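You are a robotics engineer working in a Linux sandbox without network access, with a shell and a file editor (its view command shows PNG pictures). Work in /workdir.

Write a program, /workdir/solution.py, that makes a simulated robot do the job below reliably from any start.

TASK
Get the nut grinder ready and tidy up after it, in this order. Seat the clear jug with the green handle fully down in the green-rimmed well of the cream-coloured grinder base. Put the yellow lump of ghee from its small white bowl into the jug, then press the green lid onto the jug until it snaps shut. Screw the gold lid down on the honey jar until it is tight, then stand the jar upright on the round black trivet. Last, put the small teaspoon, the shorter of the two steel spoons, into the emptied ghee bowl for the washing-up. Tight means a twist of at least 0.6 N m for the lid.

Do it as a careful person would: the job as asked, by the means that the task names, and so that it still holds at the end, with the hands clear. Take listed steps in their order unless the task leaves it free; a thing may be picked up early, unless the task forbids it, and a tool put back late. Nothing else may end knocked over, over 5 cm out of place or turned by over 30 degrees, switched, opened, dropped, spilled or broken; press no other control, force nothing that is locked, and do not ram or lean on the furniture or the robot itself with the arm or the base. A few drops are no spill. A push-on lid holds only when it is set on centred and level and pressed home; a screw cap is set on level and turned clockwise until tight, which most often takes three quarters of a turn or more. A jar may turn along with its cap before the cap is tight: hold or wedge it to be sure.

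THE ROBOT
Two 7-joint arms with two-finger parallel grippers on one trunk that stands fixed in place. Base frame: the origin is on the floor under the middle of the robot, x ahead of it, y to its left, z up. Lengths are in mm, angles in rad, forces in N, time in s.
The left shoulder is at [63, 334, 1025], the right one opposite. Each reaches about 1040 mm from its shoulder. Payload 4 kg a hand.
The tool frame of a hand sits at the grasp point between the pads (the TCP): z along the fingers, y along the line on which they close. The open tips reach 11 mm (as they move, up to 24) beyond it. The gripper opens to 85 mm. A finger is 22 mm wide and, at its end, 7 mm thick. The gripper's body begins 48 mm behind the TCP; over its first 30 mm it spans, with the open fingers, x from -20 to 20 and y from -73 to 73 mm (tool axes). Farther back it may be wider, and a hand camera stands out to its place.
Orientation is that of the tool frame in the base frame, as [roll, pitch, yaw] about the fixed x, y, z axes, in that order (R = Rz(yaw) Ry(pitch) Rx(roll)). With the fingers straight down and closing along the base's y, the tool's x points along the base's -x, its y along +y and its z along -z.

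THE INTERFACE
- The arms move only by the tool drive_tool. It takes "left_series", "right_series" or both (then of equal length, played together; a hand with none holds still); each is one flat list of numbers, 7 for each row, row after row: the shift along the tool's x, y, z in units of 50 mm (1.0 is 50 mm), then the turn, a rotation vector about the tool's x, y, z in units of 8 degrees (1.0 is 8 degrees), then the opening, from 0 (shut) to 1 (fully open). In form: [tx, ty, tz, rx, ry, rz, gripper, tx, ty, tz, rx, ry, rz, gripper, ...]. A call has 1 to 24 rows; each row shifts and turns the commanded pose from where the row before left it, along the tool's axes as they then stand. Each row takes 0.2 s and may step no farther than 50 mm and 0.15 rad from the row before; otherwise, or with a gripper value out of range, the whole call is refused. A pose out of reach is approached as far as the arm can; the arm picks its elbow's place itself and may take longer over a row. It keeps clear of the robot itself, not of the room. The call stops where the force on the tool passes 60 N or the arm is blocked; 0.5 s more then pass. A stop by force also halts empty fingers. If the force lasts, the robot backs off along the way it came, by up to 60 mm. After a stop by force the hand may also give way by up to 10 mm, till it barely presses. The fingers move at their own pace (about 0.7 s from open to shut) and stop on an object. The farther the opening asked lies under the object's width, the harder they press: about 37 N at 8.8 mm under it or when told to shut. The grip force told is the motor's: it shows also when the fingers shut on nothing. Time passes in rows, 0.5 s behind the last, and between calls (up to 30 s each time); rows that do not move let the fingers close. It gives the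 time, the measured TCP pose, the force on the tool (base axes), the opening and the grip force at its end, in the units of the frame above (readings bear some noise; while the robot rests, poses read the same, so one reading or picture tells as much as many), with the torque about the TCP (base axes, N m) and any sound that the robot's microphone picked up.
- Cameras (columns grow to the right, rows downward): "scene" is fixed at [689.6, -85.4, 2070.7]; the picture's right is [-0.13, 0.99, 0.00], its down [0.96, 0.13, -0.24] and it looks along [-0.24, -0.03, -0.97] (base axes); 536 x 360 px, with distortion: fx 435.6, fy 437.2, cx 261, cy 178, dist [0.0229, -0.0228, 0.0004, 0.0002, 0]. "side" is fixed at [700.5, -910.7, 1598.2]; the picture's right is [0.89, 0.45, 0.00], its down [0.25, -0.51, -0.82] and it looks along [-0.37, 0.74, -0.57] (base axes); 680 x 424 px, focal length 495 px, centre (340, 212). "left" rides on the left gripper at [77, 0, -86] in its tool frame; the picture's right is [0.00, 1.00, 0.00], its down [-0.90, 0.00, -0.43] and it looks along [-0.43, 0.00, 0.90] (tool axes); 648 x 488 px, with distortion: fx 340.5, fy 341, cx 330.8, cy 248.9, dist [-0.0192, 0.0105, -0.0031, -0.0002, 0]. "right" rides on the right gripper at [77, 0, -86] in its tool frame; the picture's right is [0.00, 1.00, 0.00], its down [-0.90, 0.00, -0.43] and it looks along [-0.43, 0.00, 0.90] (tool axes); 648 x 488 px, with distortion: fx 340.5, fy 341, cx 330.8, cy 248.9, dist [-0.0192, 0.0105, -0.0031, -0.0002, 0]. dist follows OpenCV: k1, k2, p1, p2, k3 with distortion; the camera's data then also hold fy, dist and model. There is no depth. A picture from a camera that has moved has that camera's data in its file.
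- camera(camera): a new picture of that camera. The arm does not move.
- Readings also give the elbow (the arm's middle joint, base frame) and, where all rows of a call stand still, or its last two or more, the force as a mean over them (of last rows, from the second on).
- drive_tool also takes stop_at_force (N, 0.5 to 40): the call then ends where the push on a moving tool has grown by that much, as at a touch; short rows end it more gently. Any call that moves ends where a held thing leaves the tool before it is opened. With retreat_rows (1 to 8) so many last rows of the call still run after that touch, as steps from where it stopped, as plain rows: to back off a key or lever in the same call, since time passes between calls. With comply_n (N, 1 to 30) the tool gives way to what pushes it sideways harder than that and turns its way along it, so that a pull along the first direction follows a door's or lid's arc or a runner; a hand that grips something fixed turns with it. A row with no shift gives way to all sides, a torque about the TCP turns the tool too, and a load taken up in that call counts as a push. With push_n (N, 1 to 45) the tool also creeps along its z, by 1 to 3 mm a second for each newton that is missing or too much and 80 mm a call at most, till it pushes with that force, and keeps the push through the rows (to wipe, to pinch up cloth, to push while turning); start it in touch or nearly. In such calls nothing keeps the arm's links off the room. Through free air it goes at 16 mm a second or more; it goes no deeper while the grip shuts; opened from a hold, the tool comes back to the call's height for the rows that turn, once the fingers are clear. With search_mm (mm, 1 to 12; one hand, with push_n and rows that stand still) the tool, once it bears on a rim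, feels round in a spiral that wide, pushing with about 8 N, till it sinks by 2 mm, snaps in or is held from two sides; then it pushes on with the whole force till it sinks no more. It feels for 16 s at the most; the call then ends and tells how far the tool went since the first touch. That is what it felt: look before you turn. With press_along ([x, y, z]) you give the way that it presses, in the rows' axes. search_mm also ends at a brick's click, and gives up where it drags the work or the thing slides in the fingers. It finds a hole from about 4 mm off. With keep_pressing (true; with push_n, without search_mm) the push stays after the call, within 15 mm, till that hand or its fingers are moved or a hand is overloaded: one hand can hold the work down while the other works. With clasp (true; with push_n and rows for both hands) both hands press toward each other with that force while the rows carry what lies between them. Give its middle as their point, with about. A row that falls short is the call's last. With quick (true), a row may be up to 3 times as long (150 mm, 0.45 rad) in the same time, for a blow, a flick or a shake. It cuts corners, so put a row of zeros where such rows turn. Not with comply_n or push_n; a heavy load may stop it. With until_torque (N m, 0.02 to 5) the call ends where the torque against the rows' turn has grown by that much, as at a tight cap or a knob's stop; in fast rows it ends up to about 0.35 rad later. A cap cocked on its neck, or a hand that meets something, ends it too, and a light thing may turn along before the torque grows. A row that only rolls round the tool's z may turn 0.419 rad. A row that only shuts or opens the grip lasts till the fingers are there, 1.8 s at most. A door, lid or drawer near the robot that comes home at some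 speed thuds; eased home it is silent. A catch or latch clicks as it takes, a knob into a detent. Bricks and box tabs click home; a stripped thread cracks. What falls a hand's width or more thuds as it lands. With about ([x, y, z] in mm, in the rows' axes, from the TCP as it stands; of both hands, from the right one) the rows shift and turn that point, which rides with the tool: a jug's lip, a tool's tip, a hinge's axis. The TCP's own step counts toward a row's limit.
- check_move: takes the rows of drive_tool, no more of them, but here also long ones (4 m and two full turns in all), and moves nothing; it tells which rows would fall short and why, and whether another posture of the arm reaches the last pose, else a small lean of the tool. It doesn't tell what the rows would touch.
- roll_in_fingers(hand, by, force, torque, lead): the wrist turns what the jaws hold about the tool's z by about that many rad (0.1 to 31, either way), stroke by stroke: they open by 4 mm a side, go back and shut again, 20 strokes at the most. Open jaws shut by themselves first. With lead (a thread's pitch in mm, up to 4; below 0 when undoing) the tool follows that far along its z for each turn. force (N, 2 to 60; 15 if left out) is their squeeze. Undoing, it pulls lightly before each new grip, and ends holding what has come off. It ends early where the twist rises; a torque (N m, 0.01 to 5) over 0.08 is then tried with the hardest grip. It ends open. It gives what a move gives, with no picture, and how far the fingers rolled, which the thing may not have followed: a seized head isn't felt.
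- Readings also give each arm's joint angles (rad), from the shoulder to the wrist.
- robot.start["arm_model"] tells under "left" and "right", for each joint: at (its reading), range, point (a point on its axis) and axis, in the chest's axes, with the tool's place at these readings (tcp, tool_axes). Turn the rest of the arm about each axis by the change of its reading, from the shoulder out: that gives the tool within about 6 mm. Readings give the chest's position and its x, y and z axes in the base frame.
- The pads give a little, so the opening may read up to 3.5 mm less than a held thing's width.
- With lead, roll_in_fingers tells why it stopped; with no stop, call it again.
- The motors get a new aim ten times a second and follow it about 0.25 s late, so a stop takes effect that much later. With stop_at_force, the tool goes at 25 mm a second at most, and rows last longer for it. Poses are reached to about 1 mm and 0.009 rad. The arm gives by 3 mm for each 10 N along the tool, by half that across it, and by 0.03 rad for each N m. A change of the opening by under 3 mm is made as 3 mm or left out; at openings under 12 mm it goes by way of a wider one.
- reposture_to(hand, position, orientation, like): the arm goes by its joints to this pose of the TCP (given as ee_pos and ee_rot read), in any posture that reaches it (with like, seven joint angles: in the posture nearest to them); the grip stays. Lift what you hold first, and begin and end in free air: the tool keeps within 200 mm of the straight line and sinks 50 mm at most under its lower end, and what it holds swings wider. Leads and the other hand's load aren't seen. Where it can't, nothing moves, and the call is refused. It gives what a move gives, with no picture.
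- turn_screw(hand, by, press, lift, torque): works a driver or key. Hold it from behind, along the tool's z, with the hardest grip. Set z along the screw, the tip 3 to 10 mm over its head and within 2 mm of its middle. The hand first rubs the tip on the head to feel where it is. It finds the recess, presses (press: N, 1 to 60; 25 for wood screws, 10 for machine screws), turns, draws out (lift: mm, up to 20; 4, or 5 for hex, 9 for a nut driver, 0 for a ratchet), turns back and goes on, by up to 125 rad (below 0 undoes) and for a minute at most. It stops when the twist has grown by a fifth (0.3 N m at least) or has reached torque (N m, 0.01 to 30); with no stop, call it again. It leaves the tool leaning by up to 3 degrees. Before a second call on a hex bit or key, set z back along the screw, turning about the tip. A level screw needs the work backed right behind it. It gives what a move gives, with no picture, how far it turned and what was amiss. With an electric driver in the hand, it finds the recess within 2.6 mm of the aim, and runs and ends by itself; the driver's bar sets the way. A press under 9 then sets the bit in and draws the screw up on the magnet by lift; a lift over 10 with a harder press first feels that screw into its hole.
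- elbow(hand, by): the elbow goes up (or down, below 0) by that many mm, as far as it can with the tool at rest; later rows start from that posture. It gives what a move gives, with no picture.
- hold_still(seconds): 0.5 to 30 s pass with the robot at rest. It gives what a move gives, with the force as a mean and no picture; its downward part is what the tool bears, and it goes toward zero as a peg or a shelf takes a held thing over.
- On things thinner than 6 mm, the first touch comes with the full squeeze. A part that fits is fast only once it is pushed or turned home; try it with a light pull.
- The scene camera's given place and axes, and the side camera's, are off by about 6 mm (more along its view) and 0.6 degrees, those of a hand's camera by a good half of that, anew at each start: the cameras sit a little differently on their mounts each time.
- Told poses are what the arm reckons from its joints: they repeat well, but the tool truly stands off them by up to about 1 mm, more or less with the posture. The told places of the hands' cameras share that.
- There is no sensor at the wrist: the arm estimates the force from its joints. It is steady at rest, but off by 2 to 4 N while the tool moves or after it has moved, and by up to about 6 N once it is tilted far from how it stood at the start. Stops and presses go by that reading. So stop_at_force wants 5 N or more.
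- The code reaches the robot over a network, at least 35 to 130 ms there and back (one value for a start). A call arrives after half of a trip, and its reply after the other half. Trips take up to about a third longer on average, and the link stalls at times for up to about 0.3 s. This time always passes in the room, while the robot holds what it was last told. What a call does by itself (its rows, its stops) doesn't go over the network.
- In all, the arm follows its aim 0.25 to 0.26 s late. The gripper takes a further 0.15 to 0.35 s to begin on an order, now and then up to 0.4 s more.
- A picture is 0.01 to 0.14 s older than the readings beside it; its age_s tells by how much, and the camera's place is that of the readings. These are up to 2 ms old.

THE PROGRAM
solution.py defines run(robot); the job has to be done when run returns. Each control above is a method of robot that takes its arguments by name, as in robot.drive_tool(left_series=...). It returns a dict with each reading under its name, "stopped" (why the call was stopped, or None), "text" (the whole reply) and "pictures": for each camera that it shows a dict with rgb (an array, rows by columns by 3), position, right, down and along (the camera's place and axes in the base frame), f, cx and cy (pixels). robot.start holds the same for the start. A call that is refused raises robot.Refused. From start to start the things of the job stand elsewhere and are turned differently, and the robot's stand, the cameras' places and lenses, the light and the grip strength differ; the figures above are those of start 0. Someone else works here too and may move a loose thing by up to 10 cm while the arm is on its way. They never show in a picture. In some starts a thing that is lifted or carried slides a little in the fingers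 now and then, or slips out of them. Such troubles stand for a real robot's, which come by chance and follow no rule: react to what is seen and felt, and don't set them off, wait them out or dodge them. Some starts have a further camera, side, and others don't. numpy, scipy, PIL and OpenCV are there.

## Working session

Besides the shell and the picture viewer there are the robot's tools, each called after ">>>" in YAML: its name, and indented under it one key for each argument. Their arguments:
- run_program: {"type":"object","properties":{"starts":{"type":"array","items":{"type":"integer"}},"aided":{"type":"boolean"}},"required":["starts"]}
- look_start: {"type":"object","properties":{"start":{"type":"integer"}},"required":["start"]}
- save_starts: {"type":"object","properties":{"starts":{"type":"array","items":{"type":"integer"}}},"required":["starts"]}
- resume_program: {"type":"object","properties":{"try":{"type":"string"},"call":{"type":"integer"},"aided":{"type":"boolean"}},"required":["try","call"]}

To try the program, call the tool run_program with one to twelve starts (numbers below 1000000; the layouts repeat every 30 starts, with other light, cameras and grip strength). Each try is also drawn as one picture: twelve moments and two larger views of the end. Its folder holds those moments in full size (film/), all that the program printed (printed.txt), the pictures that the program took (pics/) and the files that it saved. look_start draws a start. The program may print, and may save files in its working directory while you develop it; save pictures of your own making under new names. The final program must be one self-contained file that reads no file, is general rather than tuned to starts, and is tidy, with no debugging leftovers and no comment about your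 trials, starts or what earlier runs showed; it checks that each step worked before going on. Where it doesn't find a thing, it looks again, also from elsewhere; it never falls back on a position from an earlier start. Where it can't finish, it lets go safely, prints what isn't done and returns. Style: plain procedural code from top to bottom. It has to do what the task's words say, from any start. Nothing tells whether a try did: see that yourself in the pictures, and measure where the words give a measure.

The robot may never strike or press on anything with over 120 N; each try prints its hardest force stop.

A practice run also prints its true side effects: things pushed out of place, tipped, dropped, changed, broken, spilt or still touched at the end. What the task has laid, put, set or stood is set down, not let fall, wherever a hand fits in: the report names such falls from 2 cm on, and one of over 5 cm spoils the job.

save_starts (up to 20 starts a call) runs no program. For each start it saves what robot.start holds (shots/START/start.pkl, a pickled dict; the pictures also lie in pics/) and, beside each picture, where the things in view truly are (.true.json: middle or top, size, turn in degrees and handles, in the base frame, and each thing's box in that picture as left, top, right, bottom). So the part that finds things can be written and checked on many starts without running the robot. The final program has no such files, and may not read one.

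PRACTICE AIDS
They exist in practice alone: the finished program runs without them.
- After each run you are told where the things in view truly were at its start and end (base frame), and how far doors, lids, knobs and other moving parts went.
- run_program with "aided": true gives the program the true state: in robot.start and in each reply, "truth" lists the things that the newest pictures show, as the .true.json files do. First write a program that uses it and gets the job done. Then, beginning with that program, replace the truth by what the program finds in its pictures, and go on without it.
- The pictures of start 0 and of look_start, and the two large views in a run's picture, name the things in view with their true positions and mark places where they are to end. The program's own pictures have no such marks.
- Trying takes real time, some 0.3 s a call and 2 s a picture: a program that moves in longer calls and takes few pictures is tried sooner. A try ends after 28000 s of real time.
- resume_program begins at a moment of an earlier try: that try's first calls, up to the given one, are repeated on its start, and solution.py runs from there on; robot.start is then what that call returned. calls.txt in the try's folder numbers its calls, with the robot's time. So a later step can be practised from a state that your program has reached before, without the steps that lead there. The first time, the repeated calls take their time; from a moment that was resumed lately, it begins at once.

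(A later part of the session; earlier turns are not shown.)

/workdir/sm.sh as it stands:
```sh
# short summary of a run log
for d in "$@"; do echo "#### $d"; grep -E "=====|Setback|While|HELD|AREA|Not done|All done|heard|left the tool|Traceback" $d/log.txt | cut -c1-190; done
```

>>> run_program:
  starts: [105,1,10,117]
  aided: true

```text
start 105: the program ran to its end; ended at 923 s after 465 calls; force stops 0; side effects: honey jar/cap is still touched; picture: runs/022_start105/film.png
truly, at the start (base frame, mm): grinder jug middle [520.0, -328.0, 955.0], turned 90.0 degrees; grinder well top [430.0, -140.0, 973.0], turned 90.0 degrees; ghee lump middle [534.0, 335.0, 919.0]; honey jar middle [301.0, 163.0, 948.0], turned 33.0 degrees; trivet middle [359.0, 340.0, 909.0], turned 13.0 degrees; teaspoon middle [580.0, -180.0, 907.0], turned 90.0 degrees; ghee bowl middle [535.0, 335.0, 925.0], turned 90.0 degrees; nut grinder plug middle [337.0, -330.0, 978.0], turned 90.0 degrees; nut grinder middle [443.0, -140.0, 944.0], turned 90.0 degrees; lid middle [410.0, 160.0, 907.0], turned 90.0 degrees; nut grinder cord middle [372.0, -278.0, 910.0]; pulse key middle [519.0, -140.0, 931.0], slid to -0.0 (shut 0.0, open 2.0); pumpkin seed bowl middle [540.0, 219.0, 925.0], turned 90.0 degrees; cashew bowl middle [596.0, 118.0, 925.0], turned 90.0 degrees; grinder beater middle [520.0, -348.0, 916.0], turned to 0.0 degrees (shut 0.0, open 360.0); date middle [624.0, 229.0, 947.0], turned 87.0 degrees
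truly, at the end (base frame, mm): grinder jug middle [410.0, -135.0, 1029.0], turned 165.0 degrees; grinder well top [430.0, -140.0, 973.0], turned 90.0 degrees; ghee lump middle [442.0, -113.0, 1002.0]; honey jar middle [344.0, 464.0, 1156.0], turned 66.0 degrees; trivet middle [359.0, 340.0, 909.0], turned 13.0 degrees; teaspoon middle [580.0, -180.0, 907.0], turned 90.0 degrees; ghee bowl middle [536.0, 342.0, 925.0], turned 88.0 degrees; lid middle [344.0, 464.0, 1201.0], turned 118.0 degrees; nut grinder plug middle [337.0, -330.0, 978.0], turned 90.0 degrees; side plate middle [430.0, -550.0, 910.0], turned 90.0 degrees; nut grinder cord middle [372.0, -278.0, 910.0]; grinder lid middle [431.0, -140.0, 1093.0], turned 86.0 degrees; wooden spatula middle [590.0, 545.0, 906.0], turned 178.0 degrees; cardamom bowl middle [637.0, 394.0, 925.0], turned 87.0 degrees; pumpkin seed bowl middle [540.0, 219.0, 925.0], turned 90.0 degrees; date middle [607.0, 263.0, 941.0], turned 90.0 degrees
truly, parts that move: pulse key slides from 0 (shut) to 2 (open) mm: -0 at the start, -0 to -0 on the way, -0 at the end; grinder beater turns from 0 (shut) to 360 (open) degrees: 0 at the start, 0 to 1.7 on the way, 1.7 at the end

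start 1: the program ran to its end; ended at 826 s after 425 calls; force stops 0; side effects: none; picture: runs/022_start1/film.png
truly, at the start (base frame, mm): grinder jug middle [570.0, -378.0, 955.0], turned 90.0 degrees; grinder well top [480.0, -190.0, 973.0], turned 90.0 degrees; ghee lump middle [584.0, 285.0, 919.0]; honey jar middle [496.0, 27.0, 948.0], turned 170.0 degrees; trivet middle [417.0, 288.0, 909.0], turned -172.0 degrees; teaspoon middle [630.0, -230.0, 907.0], turned 90.0 degrees; ghee bowl middle [585.0, 285.0, 925.0], turned 90.0 degrees; lid middle [460.0, 110.0, 907.0], turned 90.0 degrees; nut grinder plug middle [387.0, -380.0, 978.0], turned 90.0 degrees; side plate middle [480.0, -600.0, 910.0], turned 90.0 degrees; pumpkin seed bowl middle [590.0, 169.0, 925.0], turned 90.0 degrees; nut grinder middle [493.0, -190.0, 944.0], turned 90.0 degrees; cashew bowl middle [646.0, 68.0, 925.0], turned 90.0 degrees; grinder lid middle [620.0, -70.0, 918.0], turned 90.0 degrees; date middle [674.0, 179.0, 947.0], turned 87.0 degrees; date middle [674.0, 157.0, 936.0], turned 113.0 degrees
truly, at the end (base frame, mm): grinder jug middle [461.0, -185.0, 1029.0], turned 165.0 degrees; grinder well top [480.0, -190.0, 973.0], turned 90.0 degrees; ghee lump middle [488.0, -168.0, 1004.0]; honey jar middle [417.0, 288.0, 966.0], turned 160.0 degrees; trivet middle [417.0, 288.0, 909.0], turned -172.0 degrees; teaspoon middle [610.0, 325.0, 943.0], turned -124.0 degrees; ghee bowl middle [586.0, 288.0, 925.0], turned 95.0 degrees; nut grinder plug middle [387.0, -380.0, 978.0], turned 90.0 degrees; lid middle [417.0, 288.0, 1011.0], turned -178.0 degrees; grinder lid middle [481.0, -190.0, 1093.0], turned 84.0 degrees; nut grinder cord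 middle [422.0, -328.0, 910.0]; side plate middle [480.0, -600.0, 910.0], turned 90.0 degrees; nut grinder middle [493.0, -190.0, 944.0], turned 90.0 degrees; wooden spatula middle [640.0, 495.0, 906.0], turned 178.0 degrees; pulse key middle [569.0, -190.0, 931.0], slid to -0.0 (shut 0.0, open 2.0)
truly, parts that move: grinder beater turns from 0 (shut) to 360 (open) degrees: 0 at the start, -0.3 to 0 on the way, -0.2 at the end; pulse key slides from 0 (shut) to 2 (open) mm: -0 at the start, -0 to -0 on the way, -0 at the end

start 10: the program ran to its end; ended at 697 s after 329 calls; force stops 0; side effects: none; picture: runs/022_start10/film.png
truly, at the start (base frame, mm): grinder jug middle [520.0, -328.0, 955.0], turned 90.0 degrees; grinder well top [430.0, -140.0, 973.0], turned 90.0 degrees; ghee lump middle [534.0, 335.0, 919.0]; honey jar middle [291.0, 32.0, 948.0], turned -75.0 degrees; trivet middle [328.0, 361.0, 909.0], turned -84.0 degrees; teaspoon middle [424.0, -307.0, 907.0], turned 93.0 degrees; ghee bowl middle [535.0, 335.0, 925.0], turned 90.0 degrees; nut grinder plug middle [337.0, -330.0, 978.0], turned 90.0 degrees; nut grinder middle [443.0, -140.0, 944.0], turned 90.0 degrees; nut grinder cord middle [372.0, -278.0, 910.0]; lid middle [410.0, 160.0, 907.0], turned 90.0 degrees; pulse key middle [519.0, -140.0, 931.0], slid to -0.0 (shut 0.0, open 2.0); pumpkin seed bowl middle [540.0, 219.0, 925.0], turned 90.0 degrees; cashew bowl middle [596.0, 118.0, 925.0], turned 90.0 degrees; grinder beater middle [520.0, -348.0, 916.0], turned to 0.0 degrees (shut 0.0, open 360.0); grinder lid middle [570.0, -20.0, 918.0], turned 90.0 degrees
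truly, at the end (base frame, mm): grinder jug middle [410.0, -135.0, 1029.0], turned 166.0 degrees; grinder well top [430.0, -140.0, 973.0], turned 90.0 degrees; ghee lump middle [447.0, -112.0, 1004.0]; honey jar middle [327.0, 361.0, 966.0], turned -58.0 degrees; trivet middle [328.0, 361.0, 909.0], turned -84.0 degrees; teaspoon middle [562.0, 370.0, 942.0], turned -128.0 degrees; ghee bowl middle [536.0, 338.0, 925.0], turned 87.0 degrees; lid middle [327.0, 361.0, 1011.0], turned 80.0 degrees; nut grinder plug middle [337.0, -330.0, 978.0], turned 90.0 degrees; side plate middle [430.0, -550.0, 910.0], turned 90.0 degrees; nut grinder cord middle [372.0, -278.0, 910.0]; grinder lid middle [431.0, -141.0, 1093.0], turned 86.0 degrees; wooden spatula middle [590.0, 545.0, 906.0], turned 178.0 degrees; cardamom bowl middle [636.0, 392.0, 925.0], turned 90.0 degrees; pumpkin seed bowl middle [540.0, 219.0, 925.0], turned 90.0 degrees; date middle [607.0, 263.0, 941.0], turned 90.0 degrees
truly, parts that move: pulse key slides from 0 (shut) to 2 (open) mm: -0 at the start, -0 to -0 on the way, -0 at the end; grinder beater turns from 0 (shut) to 360 (open) degrees: 0 at the start, 0 to 0.2 on the way, 0.2 at the end

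start 117: the program ran to its end; ended at 645 s after 315 calls; force stops 0; side effects: none; picture: runs/022_start117/film.png
truly, at the start (base frame, mm): grinder jug middle [520.0, -328.0, 955.0], turned 90.0 degrees; grinder well top [430.0, -140.0, 973.0], turned 90.0 degrees; ghee lump middle [534.0, 335.0, 919.0]; honey jar middle [298.0, 223.0, 948.0], turned 60.0 degrees; trivet middle [353.0, 397.0, 909.0], turned 6.0 degrees; teaspoon middle [580.0, -180.0, 907.0], turned 90.0 degrees; ghee bowl middle [535.0, 335.0, 925.0], turned 90.0 degrees; nut grinder middle [443.0, -140.0, 944.0], turned 90.0 degrees; nut grinder plug middle [337.0, -330.0, 978.0], turned 90.0 degrees; lid middle [410.0, 160.0, 907.0], turned 90.0 degrees; pulse key middle [519.0, -140.0, 931.0], slid to -0.0 (shut 0.0, open 2.0); nut grinder cord middle [372.0, -278.0, 910.0]; pumpkin seed bowl middle [540.0, 219.0, 925.0], turned 90.0 degrees; cashew bowl middle [596.0, 118.0, 925.0], turned 90.0 degrees; grinder lid middle [570.0, -20.0, 918.0], turned 90.0 degrees; date middle [624.0, 229.0, 947.0], turned 87.0 degrees
truly, at the end (base frame, mm): grinder jug middle [410.0, -134.0, 1029.0], turned 165.0 degrees; grinder well top [430.0, -140.0, 973.0], turned 90.0 degrees; ghee lump middle [447.0, -107.0, 1002.0]; honey jar middle [353.0, 396.0, 966.0], turned 64.0 degrees; trivet middle [353.0, 397.0, 909.0], turned 6.0 degrees; teaspoon middle [558.0, 373.0, 942.0], turned -119.0 degrees; ghee bowl middle [537.0, 336.0, 925.0], turned 97.0 degrees; lid middle [353.0, 396.0, 1011.0], turned 73.0 degrees; nut grinder plug middle [337.0, -330.0, 978.0], turned 90.0 degrees; side plate middle [430.0, -550.0, 910.0], turned 90.0 degrees; nut grinder cord middle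 [372.0, -278.0, 910.0]; grinder lid middle [430.0, -140.0, 1093.0], turned 86.0 degrees; wooden spatula middle [590.0, 545.0, 906.0], turned 178.0 degrees; grinder beater middle [429.0, -139.0, 990.0], turned to 0.0 degrees (shut 0.0, open 360.0); cardamom bowl middle [636.0, 393.0, 925.0], turned 88.0 degrees; pumpkin seed bowl middle [540.0, 219.0, 925.0], turned 90.0 degrees
truly, parts that move: pulse key slides from 0 (shut) to 2 (open) mm: -0 at the start, -0 to -0 on the way, -0 at the end; grinder beater turns from 0 (shut) to 360 (open) degrees: 0 at the start, 0 to 0 on the way, 0 at the end; kitchen scale tare button slides from 0 (shut) to 2 (open) mm: -0 at the start, -0 to -0 on the way, -0 at the end
```

```bash
cd /workdir; sh sm.sh runs/022_start105 runs/022_start1 runs/022_start10 runs/022_start117 | cut -c1-170
```

```text
#### runs/022_start105
===== seat_jug
  HELD jug slid [ 0.3  0.5 11.6] turned [0. 0. 0.] err [-0.1  0.4  0.5] tilt 1
===== seat_jug
===== add_ghee
  AREA yellow 0
137.8 l n5 [537.4, 336.0, 979.2] F[-0.9, 0.6, 1.1] w42.0 f0.0 tw-0.02 J[0.2, 0.5, 0.3, 1.5, -0.1, 1.2, 0.1] ['stopped in row 5 (left hand): the held thing left the tool; 
Setback while trying to put the ghee into the jug: stopped in row 5 (left hand): the held thing left the tool; the commanded pose is now the measured one
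===== add_ghee
  AREA yellow 0
===== add_ghee
  AREA yellow 594
===== close_jug
  HELD green lid slid [0.9 0.5 1.5] turned [ 0.1 -1.  -0. ] err [ 0.3  0.8 -0.5] tilt 0
246.0 r n1 [430.1, -140.1, 1110.6] F[-1.4, -1.5, 17.4] w33.2 f29.0 tw0.01 J[0.5, 0.2, 0.0, 1.4, -0.0, 1.5, 0.0] ['heard: snap']
===== close_jug
===== close_jar
  HELD gold lid slid [-0.2 -0.  -0. ] turned [-0.2  0.7  0. ] err [-0.6  0.4 -0.4] tilt 0
Setback while trying to screw the gold lid tight on the honey jar: it found no way there; nothing moved
===== close_jar
===== stand_jar
===== stand_jar
Setback while trying to stand the jar on the trivet: the jar does not come to stand where it should
===== stand_jar
Setback while trying to stand the jar on the trivet: it found no way there; nothing moved
===== stand_jar
Setback while trying to stand the jar on the trivet: the jar does not come to stand where it should
While clearing the left hand: something is in the way of the left hand
While clearing the left hand: it found no way there; nothing moved
===== stand_jar
Setback while trying to stand the jar on the trivet: it found no way there; nothing moved
While clearing the left hand: something is in the way of the left hand
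While clearing the left hand: it found no way there; nothing moved
===== stand_jar
Setback while trying to stand the jar on the trivet: it found no way there; nothing moved
While clearing the left hand: something is in the way of the left hand
While clearing the left hand: it found no way there; nothing moved
===== stand_jar
Setback while trying to stand the jar on the trivet: it found no way there; nothing moved
While clearing the left hand: the left hand met something
While clearing the left hand: it found no way there; nothing moved
===== stand_jar
Setback while trying to stand the jar on the trivet: it found no way there; nothing moved
While clearing the left hand: the left hand met something
While clearing the left hand: the left hand met something
While clearing the left hand: the left hand met something
While clearing the left hand: the left hand met something
While clearing the left hand: the left hand met something
While clearing the left hand: it found no way there; nothing moved
Not done: stand the jar on the trivet; put the teaspoon into the ghee bowl
#### runs/022_start1
===== seat_jug
  HELD jug slid [ 0.5 -0.5  1.6] turned [0.  0.2 0. ] err [-1.   0.6 -2. ] tilt 0
===== seat_jug
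===== add_ghee
  AREA yellow 0
131.6 l n5 [586.1, 283.7, 977.6] F[1.0, 0.4, -0.3] w44.4 f0.1 tw0.07 J[0.2, 0.6, 0.3, 1.3, -0.1, 1.3, 0.1] ['stopped in row 5 (left hand): the held thing left the tool; t
Setback while trying to put the ghee into the jug: stopped in row 5 (left hand): the held thing left the tool; the commanded pose is now the measured one
===== add_ghee
  AREA yellow 0
===== add_ghee
  AREA yellow 763
===== close_jug
  HELD green lid slid [0.  0.  0.2] turned [-0.1 -0.4  0. ] err [ 0.5 -0.4  0.3] tilt 0
237.2 r n1 [482.1, -190.2, 1110.6] F[-2.4, -0.3, 17.8] w33.3 f28.0 tw0.08 J[0.1, 0.3, -0.4, 1.3, 0.1, 1.5, -0.1] ['heard: snap']
===== close_jug
===== close_jar
  HELD gold lid slid [ 0.5  0.8 -1.7] turned [0.7 0.9 0. ] err [ 0.2 -0.4  0.8] tilt 1
  HELD gold lid slid [ 0.5  0.2 -1.5] turned [0.5 0.6 0. ] err [-0.1 -0.5  1.1] tilt 1
  HELD gold lid slid [ 0.6  0.6 -1.6] turned [0.6 0.4 0. ] err [ 0.1 -0.6  1. ] tilt 1
  HELD gold lid slid [ 0.4  0.6 -1.6] turned [0.3 1.  0. ] err [ 0.1 -0.4  0.5] tilt 1
  HELD gold lid slid [ 0.4  0.4 -1.7] turned [0.6 1.2 0. ] err [-0.5 -0.5  1.3] tilt 1
  HELD gold lid slid [ 0.2  0.4 -1.4] turned [0.5 1.9 0. ] err [ 0.2 -0.7  1.2] tilt 0
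  HELD gold lid slid [ 0.4  0.6 -1.5] turned [ 0.6  1.7 -0. ] err [-0.4 -0.5  0.8] tilt 1
  HELD gold lid slid [ 0.6  0.6 -1.6] turned [0.4 1.6 0. ] err [ 0.3 -1.2  0.7] tilt 1
  HELD gold lid slid [-0.   0.7 -1.2] turned [ 0.8  1.5 -0. ] err [ 0.  -0.1  0.3] tilt 1
  HELD gold lid slid [ 0.5  0.8 -1.5] turned [0.6 1.9 0. ] err [-0.4 -0.4  1.3] tilt 0
  HELD gold lid slid [ 0.5  0.5 -1.3] turned [0.7 1.8 0. ] err [ 0.2 -0.7  1. ] tilt 1
  HELD gold lid slid [ 0.1  0.4 -1.4] turned [0.7 1.8 0. ] err [-0.3 -0.8  0.7] tilt 0
  HELD gold lid slid [ 0.4  0.4 -1.8] turned [0.6 2.4 0. ] err [ 0.5 -0.3  1.1] tilt 0
  HELD gold lid slid [ 0.3  0.7 -1.2] turned [0.7 2.2 0. ] err [-0.1 -0.5  1. ] tilt 1
  HELD gold lid slid [ 0.4  1.  -1.4] turned [ 0.3  0.5 -0. ] err [ 0.3 -1.   1.3] tilt 2
Setback while trying to screw the gold lid tight on the honey jar: it does not go in
===== close_jar
  HELD gold lid slid [ 0.7  0.4 -1.6] turned [ 0.5  1.1 -0. ] err [-0.  -0.8  0.8] tilt 1
===== stand_jar
===== stand_jar
===== clear_spoon
  AREA streaked 0
===== clear_spoon
  AREA streaked 547
All done.
#### runs/022_start10
===== seat_jug
  HELD jug slid [-0.3 -1.   2. ] turned [-0.   0.1  0. ] err [-2.   0.9 -2. ] tilt 1
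===== seat_jug
===== add_ghee
  AREA yellow 0
===== add_ghee
  AREA yellow 1738
===== close_jug
  HELD green lid slid [ 0.8 -0.7  0.4] turned [-0.1 -0.4  0. ] err [-0.  -0.3 -0.6] tilt 0
200.9 r n1 [428.9, -141.3, 1110.5] F[-0.9, 0.4, 16.8] w33.2 f35.8 tw-0.05 J[0.4, 0.2, -0.1, 1.4, 0.0, 1.5, -0.0] ['heard: snap']
===== close_jug
===== close_jar
  HELD gold lid slid [ 0.6 -0.2 -1.7] turned [ 0.7  1.  -0. ] err [-0.8  0.5  1.1] tilt 1
Setback while trying to screw the gold lid tight on the honey jar: it found no way there; nothing moved
===== close_jar
===== stand_jar
===== stand_jar
===== clear_spoon
  AREA streaked 0
===== clear_spoon
  AREA streaked 764
All done.
#### runs/022_start117
===== seat_jug
  HELD jug slid [-0.   0.   1.8] turned [-0.  -0.3 -0. ] err [ 0.9 -0.4  1.3] tilt 0
===== seat_jug
===== add_ghee
  AREA yellow 0
===== add_ghee
  AREA yellow 1421
===== close_jug
  HELD green lid slid [ 0.1 -0.4  0.5] turned [-0.  -0.5 -0. ] err [-0.1  0.6 -0.7] tilt 1
195.2 r n1 [430.0, -139.8, 1110.8] F[-1.6, -1.9, 14.1] w32.3 f45.0 tw0.10 J[0.5, 0.2, 0.0, 1.4, -0.0, 1.5, 0.0] ['heard: snap']
===== close_jug
===== close_jar
Setback while trying to screw the gold lid tight on the honey jar: it found no way there; nothing moved
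===== close_jar
  HELD gold lid slid [ -0.1   0.1 -10.5] turned [ 0.2  2.  -0. ] err [0.6 0.2 0. ] tilt 1
===== stand_jar
===== stand_jar
===== clear_spoon
  AREA streaked 0
===== clear_spoon
  AREA streaked 637
All done.
```

```bash
cd /workdir; awk '/===== close_jar/{f=1} f' runs/022_start105/log.txt | cut -c1-200 | grep -v " r n[12] " | grep -v "FIT close" | sed -n '22,150p' | cut -c1-170
```

```text
313.1 l n17 [310.7, 237.5, 1167.9] F[-0.4, -1.2, 3.6] w85.2 f0.0 tw-0.13 J[-1.1, 0.2, -0.6, 1.9, 2.3, -1.8, -0.9] 
317.0 r n13 [275.2, 111.0, 1180.6] F[0.1, 1.0, 0.3] w58.8 f28.6 tw-0.08 J[1.0, 0.3, -0.2, 1.1, 0.1, 1.5, -0.1] 
  FIT look #42 honey [300.2 163.3] foot 0 turn 0 score 1.20 err [-0.8  0.3]
322.3 l n21 [310.1, 236.8, 1064.1] F[-1.6, -2.0, 4.5] w85.2 f0.1 tw-0.22 J[-1.0, 0.4, -0.6, 2.1, 2.4, -1.5, -0.7] 
326.8 l n18 [309.8, 236.5, 974.1] F[-0.5, -2.1, 5.7] w85.2 f0.1 tw-0.09 J[-1.0, 0.7, -0.5, 2.2, 2.5, -1.3, -0.5] 
329.5 l n9 [305.5, 200.1, 960.6] F[-0.7, 0.5, 4.1] w85.2 f0.1 tw-0.15 J[-0.9, 0.7, -0.5, 2.2, 2.4, -1.1, -0.5] 
332.3 l n9 [299.5, 163.3, 947.8] F[0.2, -0.3, 2.1] w85.2 f0.1 tw-0.11 J[-0.8, 0.7, -0.6, 2.3, 2.3, -1.0, -0.4] 
334.8 l n1 [300.3, 163.4, 948.0] F[0.6, -0.2, 6.7] w68.5 f28.7 tw-0.09 J[-0.8, 0.7, -0.6, 2.3, 2.3, -1.0, -0.4] 
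341.5 r n20 [299.5, 133.4, 1164.0] F[-0.5, 1.6, 1.7] w58.8 f28.9 tw-0.00 J[1.2, 0.6, 0.2, 0.7, -0.1, 1.9, -2.5] 
343.2 r n5 [299.5, 163.5, 1049.3] F[0.4, 0.3, 1.4] w58.8 f28.6 tw-0.06 J[1.2, 0.6, 0.1, 1.0, -0.1, 1.5, -2.2] 
  HELD gold lid slid [-0.2 -0.  -0. ] turned [-0.2  0.7  0. ] err [-0.6  0.4 -0.4] tilt 0
344.7 r n3 [299.2, 163.1, 1024.8] F[0.8, 1.2, 0.9] w58.8 f28.9 tw-0.02 J[1.2, 0.6, 0.1, 1.1, -0.1, 1.4, -2.2] 
347.5 r n14 [298.7, 163.5, 1008.9] F[-1.0, -0.5, 3.7] w58.8 f28.5 tw-0.19 J[1.2, 0.6, 0.1, 1.1, -0.1, 1.4, -2.2] ['stopped in row 11 (right hand): the force on the tool c
360.9 r n6 [299.3, 163.6, 1003.6] F[-0.3, 0.5, 0.1] w68.5 f0.2 tw-0.11 J[1.2, 0.6, 0.1, 1.1, -0.1, 1.4, -2.2] 
372.1 r n6 [299.5, 163.5, 1004.8] F[1.0, 0.6, 0.8] w68.0 f0.0 tw-0.10 J[1.2, 0.6, 0.1, 1.1, -0.1, 1.4, -2.2] 
383.2 r n6 [299.7, 163.7, 1004.2] F[0.2, 0.2, 1.2] w68.0 f0.0 tw-0.07 J[1.2, 0.6, 0.1, 1.1, -0.1, 1.4, -2.2] 
394.6 r n6 [299.8, 163.4, 1003.6] F[-1.1, 0.2, -0.3] w68.0 f0.1 tw-0.12 J[1.2, 0.6, 0.1, 1.2, -0.1, 1.4, -2.2] 
406.1 r n6 [300.0, 163.6, 1003.5] F[-1.4, 0.3, 0.2] w68.5 f0.0 tw-0.15 J[1.2, 0.6, 0.1, 1.2, -0.1, 1.4, -2.1] 
417.4 r n6 [299.5, 163.2, 1003.8] F[-0.4, 0.1, 0.1] w68.5 f0.1 tw-0.18 J[1.2, 0.6, 0.1, 1.2, -0.1, 1.4, -2.2] 
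426.8 r n3 [298.7, 163.6, 1044.3] F[-0.1, 0.6, 1.1] w68.5 f0.0 tw-0.16 J[1.2, 0.6, 0.2, 1.1, -0.1, 1.5, -2.5] 
428.1 r n3 [299.5, 163.4, 1164.8] F[-1.1, 1.2, -1.0] w68.5 f0.1 tw-0.20 J[1.2, 0.6, 0.2, 0.6, -0.2, 1.9, -2.5] 
431.6 r n14 [348.0, -460.4, 1200.0] F[0.8, 1.7, 0.1] w68.5 f0.0 tw-0.12 J[1.3, -0.2, 1.4, 1.4, 0.2, 1.8, -0.3] 
  POSTURE right [0.054, 0.007, 0.487, 1.361, -0.002, 1.77, 0.014]
438.1 l n1 [299.8, 163.8, 948.0] F[-1.1, -1.8, 3.1] w84.8 f0.1 tw-0.10 J[-0.8, 0.7, -0.6, 2.3, 2.3, -1.0, -0.4] 
439.5 l n4 [307.6, 219.9, 968.4] F[-1.5, -1.5, 2.6] w84.8 f0.2 tw-0.10 J[-0.9, 0.7, -0.5, 2.2, 2.4, -1.2, -0.5] 
441.2 l n5 [307.6, 219.7, 1165.3] F[-1.3, -1.3, 2.0] w84.8 f0.2 tw-0.11 J[-1.1, 0.2, -0.6, 1.9, 2.3, -1.8, -0.9] 
445.4 l n17 [350.9, 460.1, 1199.3] F[-1.5, -1.0, -0.2] w84.8 f0.0 tw-0.07 J[-1.5, 0.1, -0.1, 2.0, 2.1, -1.8, -1.0] 
Setback while trying to screw the gold lid tight on the honey jar: it found no way there; nothing moved
  POSTURE left [-0.497, 0.024, -0.077, 1.34, 0.003, 1.773, 0.0]
===== close_jar
459.2 l n4 [294.6, 338.5, 1183.9] F[-1.1, 1.7, 0.3] w84.8 f0.0 tw0.05 J[-0.3, -0.3, -0.1, 1.7, -0.1, 1.6, 0.1] 
  FIT look #50 trivet [358.7 341.2] foot 0 turn 0 score 1.13 err [-0.3  1.2]
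461.2 l n4 [350.0, 460.7, 1199.1] F[-0.5, -0.4, 1.1] w84.8 f0.0 tw-0.01 J[-0.4, 0.0, 0.0, 1.3, -0.0, 1.8, 0.0] 
464.6 r n14 [280.1, 125.9, 1172.0] F[0.8, -0.2, -0.1] w85.2 f0.1 tw-0.02 J[0.8, 0.2, -0.4, 1.3, 0.1, 1.3, -0.1] 
  FIT look #51 gold lid [298.8 163.5] foot 87 turn 0 score 1.39 err [-1.2  0.5]
  FIT look #52 gold lid [299.1 163.4] foot 87 turn 0 score 1.38 err [-0.9  0.4]
470.6 r n14 [350.3, -459.9, 1199.6] F[-0.7, -0.1, 2.4] w85.2 f0.1 tw0.04 J[-0.0, 0.0, 0.4, 1.4, -0.0, 1.8, 0.0] 
  POSTURE left [-1.464, 0.056, -0.077, 1.967, 2.098, -1.78, -0.981]
487.3 l n17 [308.8, 237.4, 1167.0] F[0.6, 0.6, 2.8] w84.8 f0.0 tw-0.01 J[-1.0, 0.2, -0.5, 1.9, 2.3, -1.8, -0.8] 
491.5 r n14 [281.3, 123.6, 1172.5] F[0.7, 0.3, 1.0] w85.2 f0.0 tw-0.09 J[0.8, 0.2, -0.5, 1.3, 0.1, 1.3, -0.1] 
  FIT look #53 gold lid [298.9 163.5] foot 87 turn 0 score 1.37 err [-1.1  0.5]
496.7 l n21 [309.4, 236.9, 1064.1] F[1.1, -1.9, 4.4] w84.8 f0.0 tw0.00 J[-0.9, 0.4, -0.5, 2.1, 2.4, -1.6, -0.6] 
501.2 l n18 [309.2, 237.3, 974.4] F[-0.7, -1.4, 4.6] w84.8 f0.0 tw-0.14 J[-0.9, 0.6, -0.4, 2.2, 2.5, -1.3, -0.5] 
503.7 l n8 [303.8, 199.6, 961.3] F[-1.1, 0.5, 3.0] w84.8 f0.1 tw-0.12 J[-0.8, 0.7, -0.4, 2.2, 2.4, -1.2, -0.4] 
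506.4 l n9 [298.4, 163.0, 946.7] F[0.0, 0.8, 4.0] w84.8 f0.1 tw-0.13 J[-0.8, 0.7, -0.5, 2.3, 2.3, -1.1, -0.4] 
508.8 l n1 [299.1, 163.3, 947.2] F[-1.0, 0.7, 3.9] w68.5 f29.0 tw-0.26 J[-0.8, 0.7, -0.5, 2.3, 2.3, -1.1, -0.4] 
515.5 r n21 [297.7, 133.9, 1165.4] F[-1.2, -0.3, 0.8] w68.5 f0.0 tw-0.24 J[1.1, 0.6, 0.0, 0.7, -0.0, 1.9, -2.5] 
517.2 r n5 [298.4, 163.1, 1049.9] F[0.1, 0.2, 1.8] w68.5 f0.1 tw-0.12 J[1.1, 0.6, -0.0, 1.0, 0.0, 1.5, -2.2] 
525.0 r n3 [298.2, 163.2, 1045.2] F[-0.6, 0.0, 0.7] w68.5 f0.2 tw-0.22 J[1.1, 0.6, 0.0, 1.0, -0.0, 1.5, -2.6] 
526.3 r n3 [298.5, 163.1, 1165.6] F[-0.2, 0.9, -0.1] w68.5 f0.0 tw-0.14 J[1.1, 0.6, 0.1, 0.6, -0.0, 1.9, -2.6] 
530.8 r n14 [350.2, -458.9, 1200.5] F[-0.2, -0.3, 0.6] w68.5 f0.0 tw-0.14 J[0.2, 0.0, 0.7, 1.4, -0.0, 1.8, 0.0] 
  POSTURE right [-0.248, 0.023, 0.182, 1.344, -0.003, 1.78, 0.007]
535.0 l n1 [299.1, 163.5, 947.2] F[-0.2, -0.4, 2.8] w84.8 f0.1 tw-0.14 J[-0.8, 0.7, -0.5, 2.3, 2.3, -1.1, -0.4] 
536.2 l n3 [306.5, 220.0, 968.3] F[-0.7, -2.1, 3.5] w84.8 f0.1 tw-0.04 J[-0.9, 0.7, -0.4, 2.2, 2.4, -1.3, -0.4] 
537.9 l n5 [306.6, 219.6, 1165.2] F[-1.3, -2.0, 1.5] w84.8 f0.0 tw-0.17 J[-1.0, 0.2, -0.5, 2.0, 2.3, -1.8, -0.8] 
542.0 l n17 [350.0, 460.0, 1200.0] F[-1.9, 0.0, -0.4] w84.8 f0.0 tw-0.04 J[-1.4, 0.1, 0.0, 2.0, 2.1, -1.8, -1.0] 
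  POSTURE left [-0.415, 0.021, 0.012, 1.346, -0.002, 1.772, 0.007]
===== stand_jar
555.9 l n9 [244.5, 200.6, 1184.7] F[-0.3, 1.6, 1.2] w84.8 f0.0 tw0.01 J[-0.1, -0.3, -0.4, 1.6, -0.2, 1.7, 0.3] 
  FIT look #59 gold lid [298.4 164.2] foot 87 turn 0 score 1.38 err [-0.6  1.2]
558.2 l n6 [295.0, 339.4, 1183.3] F[-0.5, 0.1, 0.3] w84.8 f0.1 tw0.02 J[-0.3, -0.3, -0.1, 1.7, -0.1, 1.6, 0.1] 
  FIT look #60 trivet [359.1 341.3] foot 0 turn 0 score 1.12 err [0.1 1.3]
560.2 l n4 [350.1, 460.6, 1199.3] F[-1.7, -0.9, 1.5] w84.8 f0.0 tw0.02 J[-0.4, 0.0, 0.0, 1.3, -0.0, 1.8, 0.0] 
564.4 r n14 [280.0, 124.8, 1172.8] F[0.3, -0.2, -0.9] w85.2 f0.1 tw0.01 J[0.6, 0.3, -0.7, 1.3, 0.2, 1.3, -0.2] 
  FIT look #61 gold lid [298.7 163.6] foot 87 turn 0 score 1.38 err [-0.3  0.6]
569.0 r n14 [350.4, -459.5, 1200.4] F[-0.3, -0.1, 1.3] w85.2 f0.1 tw-0.04 J[-0.2, 0.0, 0.2, 1.3, -0.0, 1.8, 0.0] 
  POSTURE left [-1.555, 0.059, -0.171, 1.967, 2.098, -1.775, -0.981]
585.7 l n17 [309.5, 238.1, 1167.2] F[-0.6, 0.3, 3.1] w84.8 f0.0 tw-0.17 J[-1.1, 0.3, -0.6, 1.9, 2.3, -1.8, -0.9] 
589.9 r n14 [280.5, 124.1, 1173.0] F[0.1, 0.5, 0.7] w85.2 f0.0 tw-0.14 J[0.6, 0.3, -0.7, 1.3, 0.2, 1.3, -0.2] 
  FIT look #62 gold lid [298.4 163.7] foot 87 turn 0 score 1.39 err [-0.6  0.7]
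595.2 l n21 [309.2, 237.4, 1064.0] F[-2.0, -0.8, 3.8] w84.8 f0.1 tw-0.26 J[-1.0, 0.4, -0.6, 2.1, 2.4, -1.5, -0.7] 
599.7 l n18 [309.1, 237.2, 974.2] F[0.1, -1.3, 4.3] w84.8 f0.0 tw-0.12 J[-1.0, 0.7, -0.5, 2.2, 2.5, -1.3, -0.5] 
602.4 l n9 [303.9, 200.8, 961.0] F[-0.8, 0.7, 3.0] w84.8 f0.0 tw-0.12 J[-0.9, 0.7, -0.6, 2.2, 2.4, -1.1, -0.5] 
605.1 l n9 [298.7, 164.4, 947.1] F[-1.5, -0.1, 3.1] w84.8 f0.1 tw-0.23 J[-0.8, 0.7, -0.6, 2.3, 2.3, -1.0, -0.4] 
607.2 l n1 [298.8, 164.3, 947.3] F[-1.9, 0.1, 2.7] w68.5 f28.5 tw-0.27 J[-0.8, 0.7, -0.6, 2.3, 2.3, -1.0, -0.4] 
611.4 r n14 [350.6, -459.2, 1200.1] F[1.0, 0.2, -0.1] w85.2 f0.0 tw-0.06 J[-0.2, 0.0, 0.2, 1.3, -0.0, 1.8, 0.0] 
613.0 l n5 [299.1, 164.3, 986.3] F[-1.2, -0.9, -4.3] w68.5 f28.7 tw-0.10 J[-0.9, 0.6, -0.6, 2.3, 2.3, -1.1, -0.5] 
616.0 l n11 [359.6, 342.6, 986.4] F[-1.4, -2.0, -3.1] w68.5 f29.0 tw-0.12 J[-1.0, 0.8, -0.5, 1.8, 2.6, -1.6, -0.6] 
620.7 r n16 [276.5, 155.1, 1165.1] F[0.3, -0.6, 0.1] w85.2 f0.1 tw0.01 J[0.6, 0.1, -0.7, 1.5, 0.2, 0.9, -0.1] 
625.7 r n16 [351.5, -459.6, 1200.3] F[0.1, 0.1, -0.1] w85.2 f0.0 tw-0.04 J[-0.3, 0.0, 0.1, 1.3, -0.0, 1.8, 0.0] 
626.6 l n1 [359.5, 342.4, 986.5] F[-1.1, -2.2, -2.8] w68.5 f28.9 tw-0.04 J[-1.0, 0.8, -0.5, 1.8, 2.6, -1.6, -0.6] 
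627.4 l n1 [359.5, 342.4, 986.6] F[-1.2, -2.2, -2.7] w68.5 f28.4 tw-0.05 J[-1.0, 0.8, -0.5, 1.8, 2.6, -1.6, -0.6] 
630.8 l n20 [359.4, 341.5, 965.1] F[-0.4, -1.5, -1.9] w68.5 f28.6 tw-0.10 J[-1.0, 0.8, -0.5, 1.8, 2.6, -1.5, -0.6] ['stopped in row 14 (left hand): the force on the tool 
632.1 l n1 [359.4, 341.4, 965.2] F[-1.4, -1.6, 3.0] w84.8 f0.1 tw-0.15 J[-1.0, 0.8, -0.5, 1.8, 2.6, -1.5, -0.6] 
633.5 l n4 [367.6, 398.5, 985.6] F[-1.8, -2.4, 3.2] w84.8 f0.1 tw-0.15 J[-1.1, 0.8, -0.4, 1.6, 2.7, -1.7, -0.6] 
635.0 l n4 [366.9, 397.4, 1165.6] F[-1.2, -0.7, 1.7] w84.8 f0.1 tw-0.09 J[-1.1, 0.6, -0.5, 1.4, 2.5, -2.0, -0.9] 
639.0 l n17 [350.6, 460.9, 1199.6] F[-0.9, -0.4, -0.8] w84.8 f0.0 tw-0.09 J[-1.5, 0.1, -0.1, 2.0, 2.1, -1.8, -1.0] 
  POSTURE left [-0.555, 0.03, -0.138, 1.335, 0.009, 1.778, 0.0]
===== stand_jar
656.3 l n4 [295.4, 338.6, 1183.4] F[-0.9, 1.2, 0.8] w84.8 f0.0 tw-0.08 J[-0.4, -0.3, -0.2, 1.7, -0.1, 1.6, 0.2] 
  FIT look #68 gold lid [358.4 342.5] foot 87 turn 0 score 1.41 err [-0.6  2.5]
657.6 l n1 [296.1, 339.0, 1183.4] F[-0.5, 1.4, 1.0] w84.8 f0.1 tw-0.08 J[-0.4, -0.3, -0.2, 1.7, -0.1, 1.6, 0.2] 
  FIT look #69 trivet [358.9 341.2] foot 0 turn 0 score 1.11 err [-0.1  1.2]
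659.5 l n4 [350.4, 461.0, 1199.3] F[-0.4, 0.1, 0.5] w84.8 f0.1 tw-0.07 J[-0.5, 0.0, -0.1, 1.3, 0.0, 1.8, 0.0] 
664.3 r n17 [337.5, 294.9, 1172.8] F[-0.8, 0.0, 0.6] w85.2 f0.1 tw-0.02 J[1.0, 0.8, -0.5, 0.5, 0.4, 1.6, -0.1] 
  FIT look #70 gold lid [358.4 341.7] foot 87 turn 0 score 1.39 err [-0.6  1.7]
668.9 r n17 [349.9, -462.4, 1200.5] F[-0.8, 1.2, 0.6] w85.2 f0.1 tw-0.03 J[-0.3, 0.0, 0.2, 1.3, -0.0, 1.8, 0.0] 
  POSTURE left [-1.566, 0.059, -0.182, 1.967, 2.098, -1.775, -0.984]
682.2 l n7 [320.2, 407.0, 1167.5] F[-0.9, 0.7, 3.3] w84.8 f0.0 tw-0.01 J[-1.5, 0.2, -0.3, 1.9, 2.3, -1.9, -0.8] 
686.3 r n17 [337.2, 294.7, 1171.2] F[0.4, -0.6, 0.3] w85.2 f0.0 tw-0.06 J[1.0, 0.8, -0.5, 0.5, 0.4, 1.6, -0.1] 
  FIT look #71 gold lid [358.6 341.5] foot 87 turn 0 score 1.38 err [-0.4  1.5]
691.6 l n21 [321.2, 406.7, 1064.7] F[-0.9, 0.2, 2.4] w84.8 f0.0 tw-0.07 J[-1.4, 0.4, -0.3, 2.1, 2.4, -1.6, -0.6] 
696.4 l n19 [320.5, 407.0, 973.6] F[-2.2, -0.7, 2.2] w84.8 f0.0 tw-0.21 J[-1.4, 0.6, -0.3, 2.2, 2.4, -1.4, -0.4] 
698.8 l n8 [339.4, 374.2, 959.7] F[-1.8, 0.3, 2.3] w84.8 f0.0 tw-0.10 J[-1.4, 0.6, -0.3, 2.3, 2.3, -1.3, -0.3] 
701.3 l n8 [358.2, 342.1, 946.6] F[-2.5, 0.9, 1.6] w84.8 f0.0 tw-0.11 J[-1.3, 0.7, -0.3, 2.3, 2.2, -1.1, -0.3] 
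703.4 l n1 [358.2, 341.8, 946.8] F[-2.5, 1.0, 2.1] w69.2 f28.6 tw-0.08 J[-1.3, 0.7, -0.3, 2.3, 2.2, -1.1, -0.3] 
708.3 r n17 [351.2, -459.4, 1199.9] F[1.1, 1.7, 1.1] w85.2 f0.1 tw-0.14 J[-0.3, 0.0, 0.1, 1.3, 0.0, 1.8, 0.0] 
710.0 l n5 [357.7, 342.1, 984.9] F[-1.3, -0.4, -5.1] w69.2 f28.3 tw-0.12 J[-1.3, 0.6, -0.3, 2.3, 2.2, -1.2, -0.4] 
710.8 l n1 [359.0, 341.9, 985.0] F[-2.2, -1.2, -4.7] w69.2 f28.6 tw-0.17 J[-1.3, 0.6, -0.3, 2.3, 2.2, -1.2, -0.4] 
715.5 r n16 [276.5, 153.8, 1165.6] F[0.1, 0.5, 0.7] w85.2 f0.0 tw-0.21 J[0.4, 0.2, -0.8, 1.5, 0.2, 0.9, -0.2] 
720.3 r n16 [350.7, -459.1, 1200.0] F[0.0, 0.9, 1.4] w85.2 f0.1 tw-0.17 J[-0.4, 0.0, 0.1, 1.3, 0.0, 1.8, 0.0] 
721.1 l n1 [358.9, 341.9, 985.0] F[-1.1, 0.7, -4.4] w69.2 f28.5 tw-0.17 J[-1.3, 0.6, -0.3, 2.3, 2.2, -1.2, -0.4] 
722.0 l n1 [358.9, 341.9, 985.0] F[-1.1, 0.6, -4.3] w69.2 f28.8 tw-0.16 J[-1.3, 0.6, -0.3, 2.3, 2.2, -1.2, -0.4] 
726.7 l n20 [358.8, 341.1, 946.9] F[-0.5, 0.2, -1.0] w69.2 f28.7 tw-0.15 J[-1.3, 0.7, -0.3, 2.3, 2.2, -1.1, -0.3] 
Setback while trying to stand the jar on the trivet: the jar does not come to stand where it should
728.2 l n1 [358.9, 341.0, 946.9] F[-0.6, 0.4, 1.7] w84.8 f0.0 tw-0.14 J[-1.3, 0.7, -0.3, 2.3, 2.2, -1.1, -0.3] 
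729.6 l n4 [330.5, 390.3, 967.2] F[-0.7, -1.3, 0.8] w84.8 f0.1 tw-0.15 J[-1.4, 0.6, -0.3, 2.2, 2.4, -1.3, -0.4] 
731.3 l n5 [331.2, 389.1, 1165.1] F[-1.2, -0.9, 0.3] w84.8 f0.1 tw-0.15 J[-1.4, 0.2, -0.3, 2.0, 2.3, -1.8, -0.8] 
733.3 l n7 [350.1, 461.1, 1200.1] F[-1.6, -0.1, -1.4] w84.8 f0.2 tw-0.04 J[-1.5, 0.1, -0.1, 2.0, 2.1, -1.8, -1.0] 
  POSTURE left [-0.497, 0.024, -0.072, 1.34, 0.002, 1.777, 0.009]
===== stand_jar
746.5 l n4 [294.6, 339.2, 1183.6] F[0.2, 3.0, 0.3] w84.8 f0.1 tw-0.09 J[-0.3, -0.3, -0.1, 1.7, -0.1, 1.6, 0.1] 
  FIT look #77 gold lid [359.  341.6] foot 87 turn 0 score 1.41 err [-1.   2.6]
747.8 l n1 [294.9, 339.2, 1183.5] F[-0.2, 1.4, 1.0] w84.8 f0.0 tw-0.08 J[-0.3, -0.3, -0.1, 1.7, -0.1, 1.6, 0.1] 
  FIT look #78 trivet [359.  341.3] foot 0 turn 0 score 1.12 err [-0.   1.3]
750.4 l n4 [350.8, 459.2, 1200.3] F[-1.2, 0.2, -0.2] w84.8 f0.1 tw-0.03 J[-0.4, 0.0, 0.0, 1.3, -0.0, 1.8, 0.0] 
755.2 r n17 [338.7, 294.0, 1172.9] F[-0.8, 0.2, 0.4] w85.2 f0.0 tw-0.08 J[1.0, 0.8, -0.6, 0.5, 0.5, 1.6, -0.1] 
  FIT look #79 gold lid [358.5 340.9] foot 87 turn 0 score 1.40 err [-1.5  1.9]
760.5 r n17 [351.2, -458.8, 1200.4] F[-0.3, 0.7, 0.8] w85.2 f0.0 tw-0.03 J[-0.3, 0.0, 0.1, 1.3, -0.0, 1.8, 0.0] 
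```

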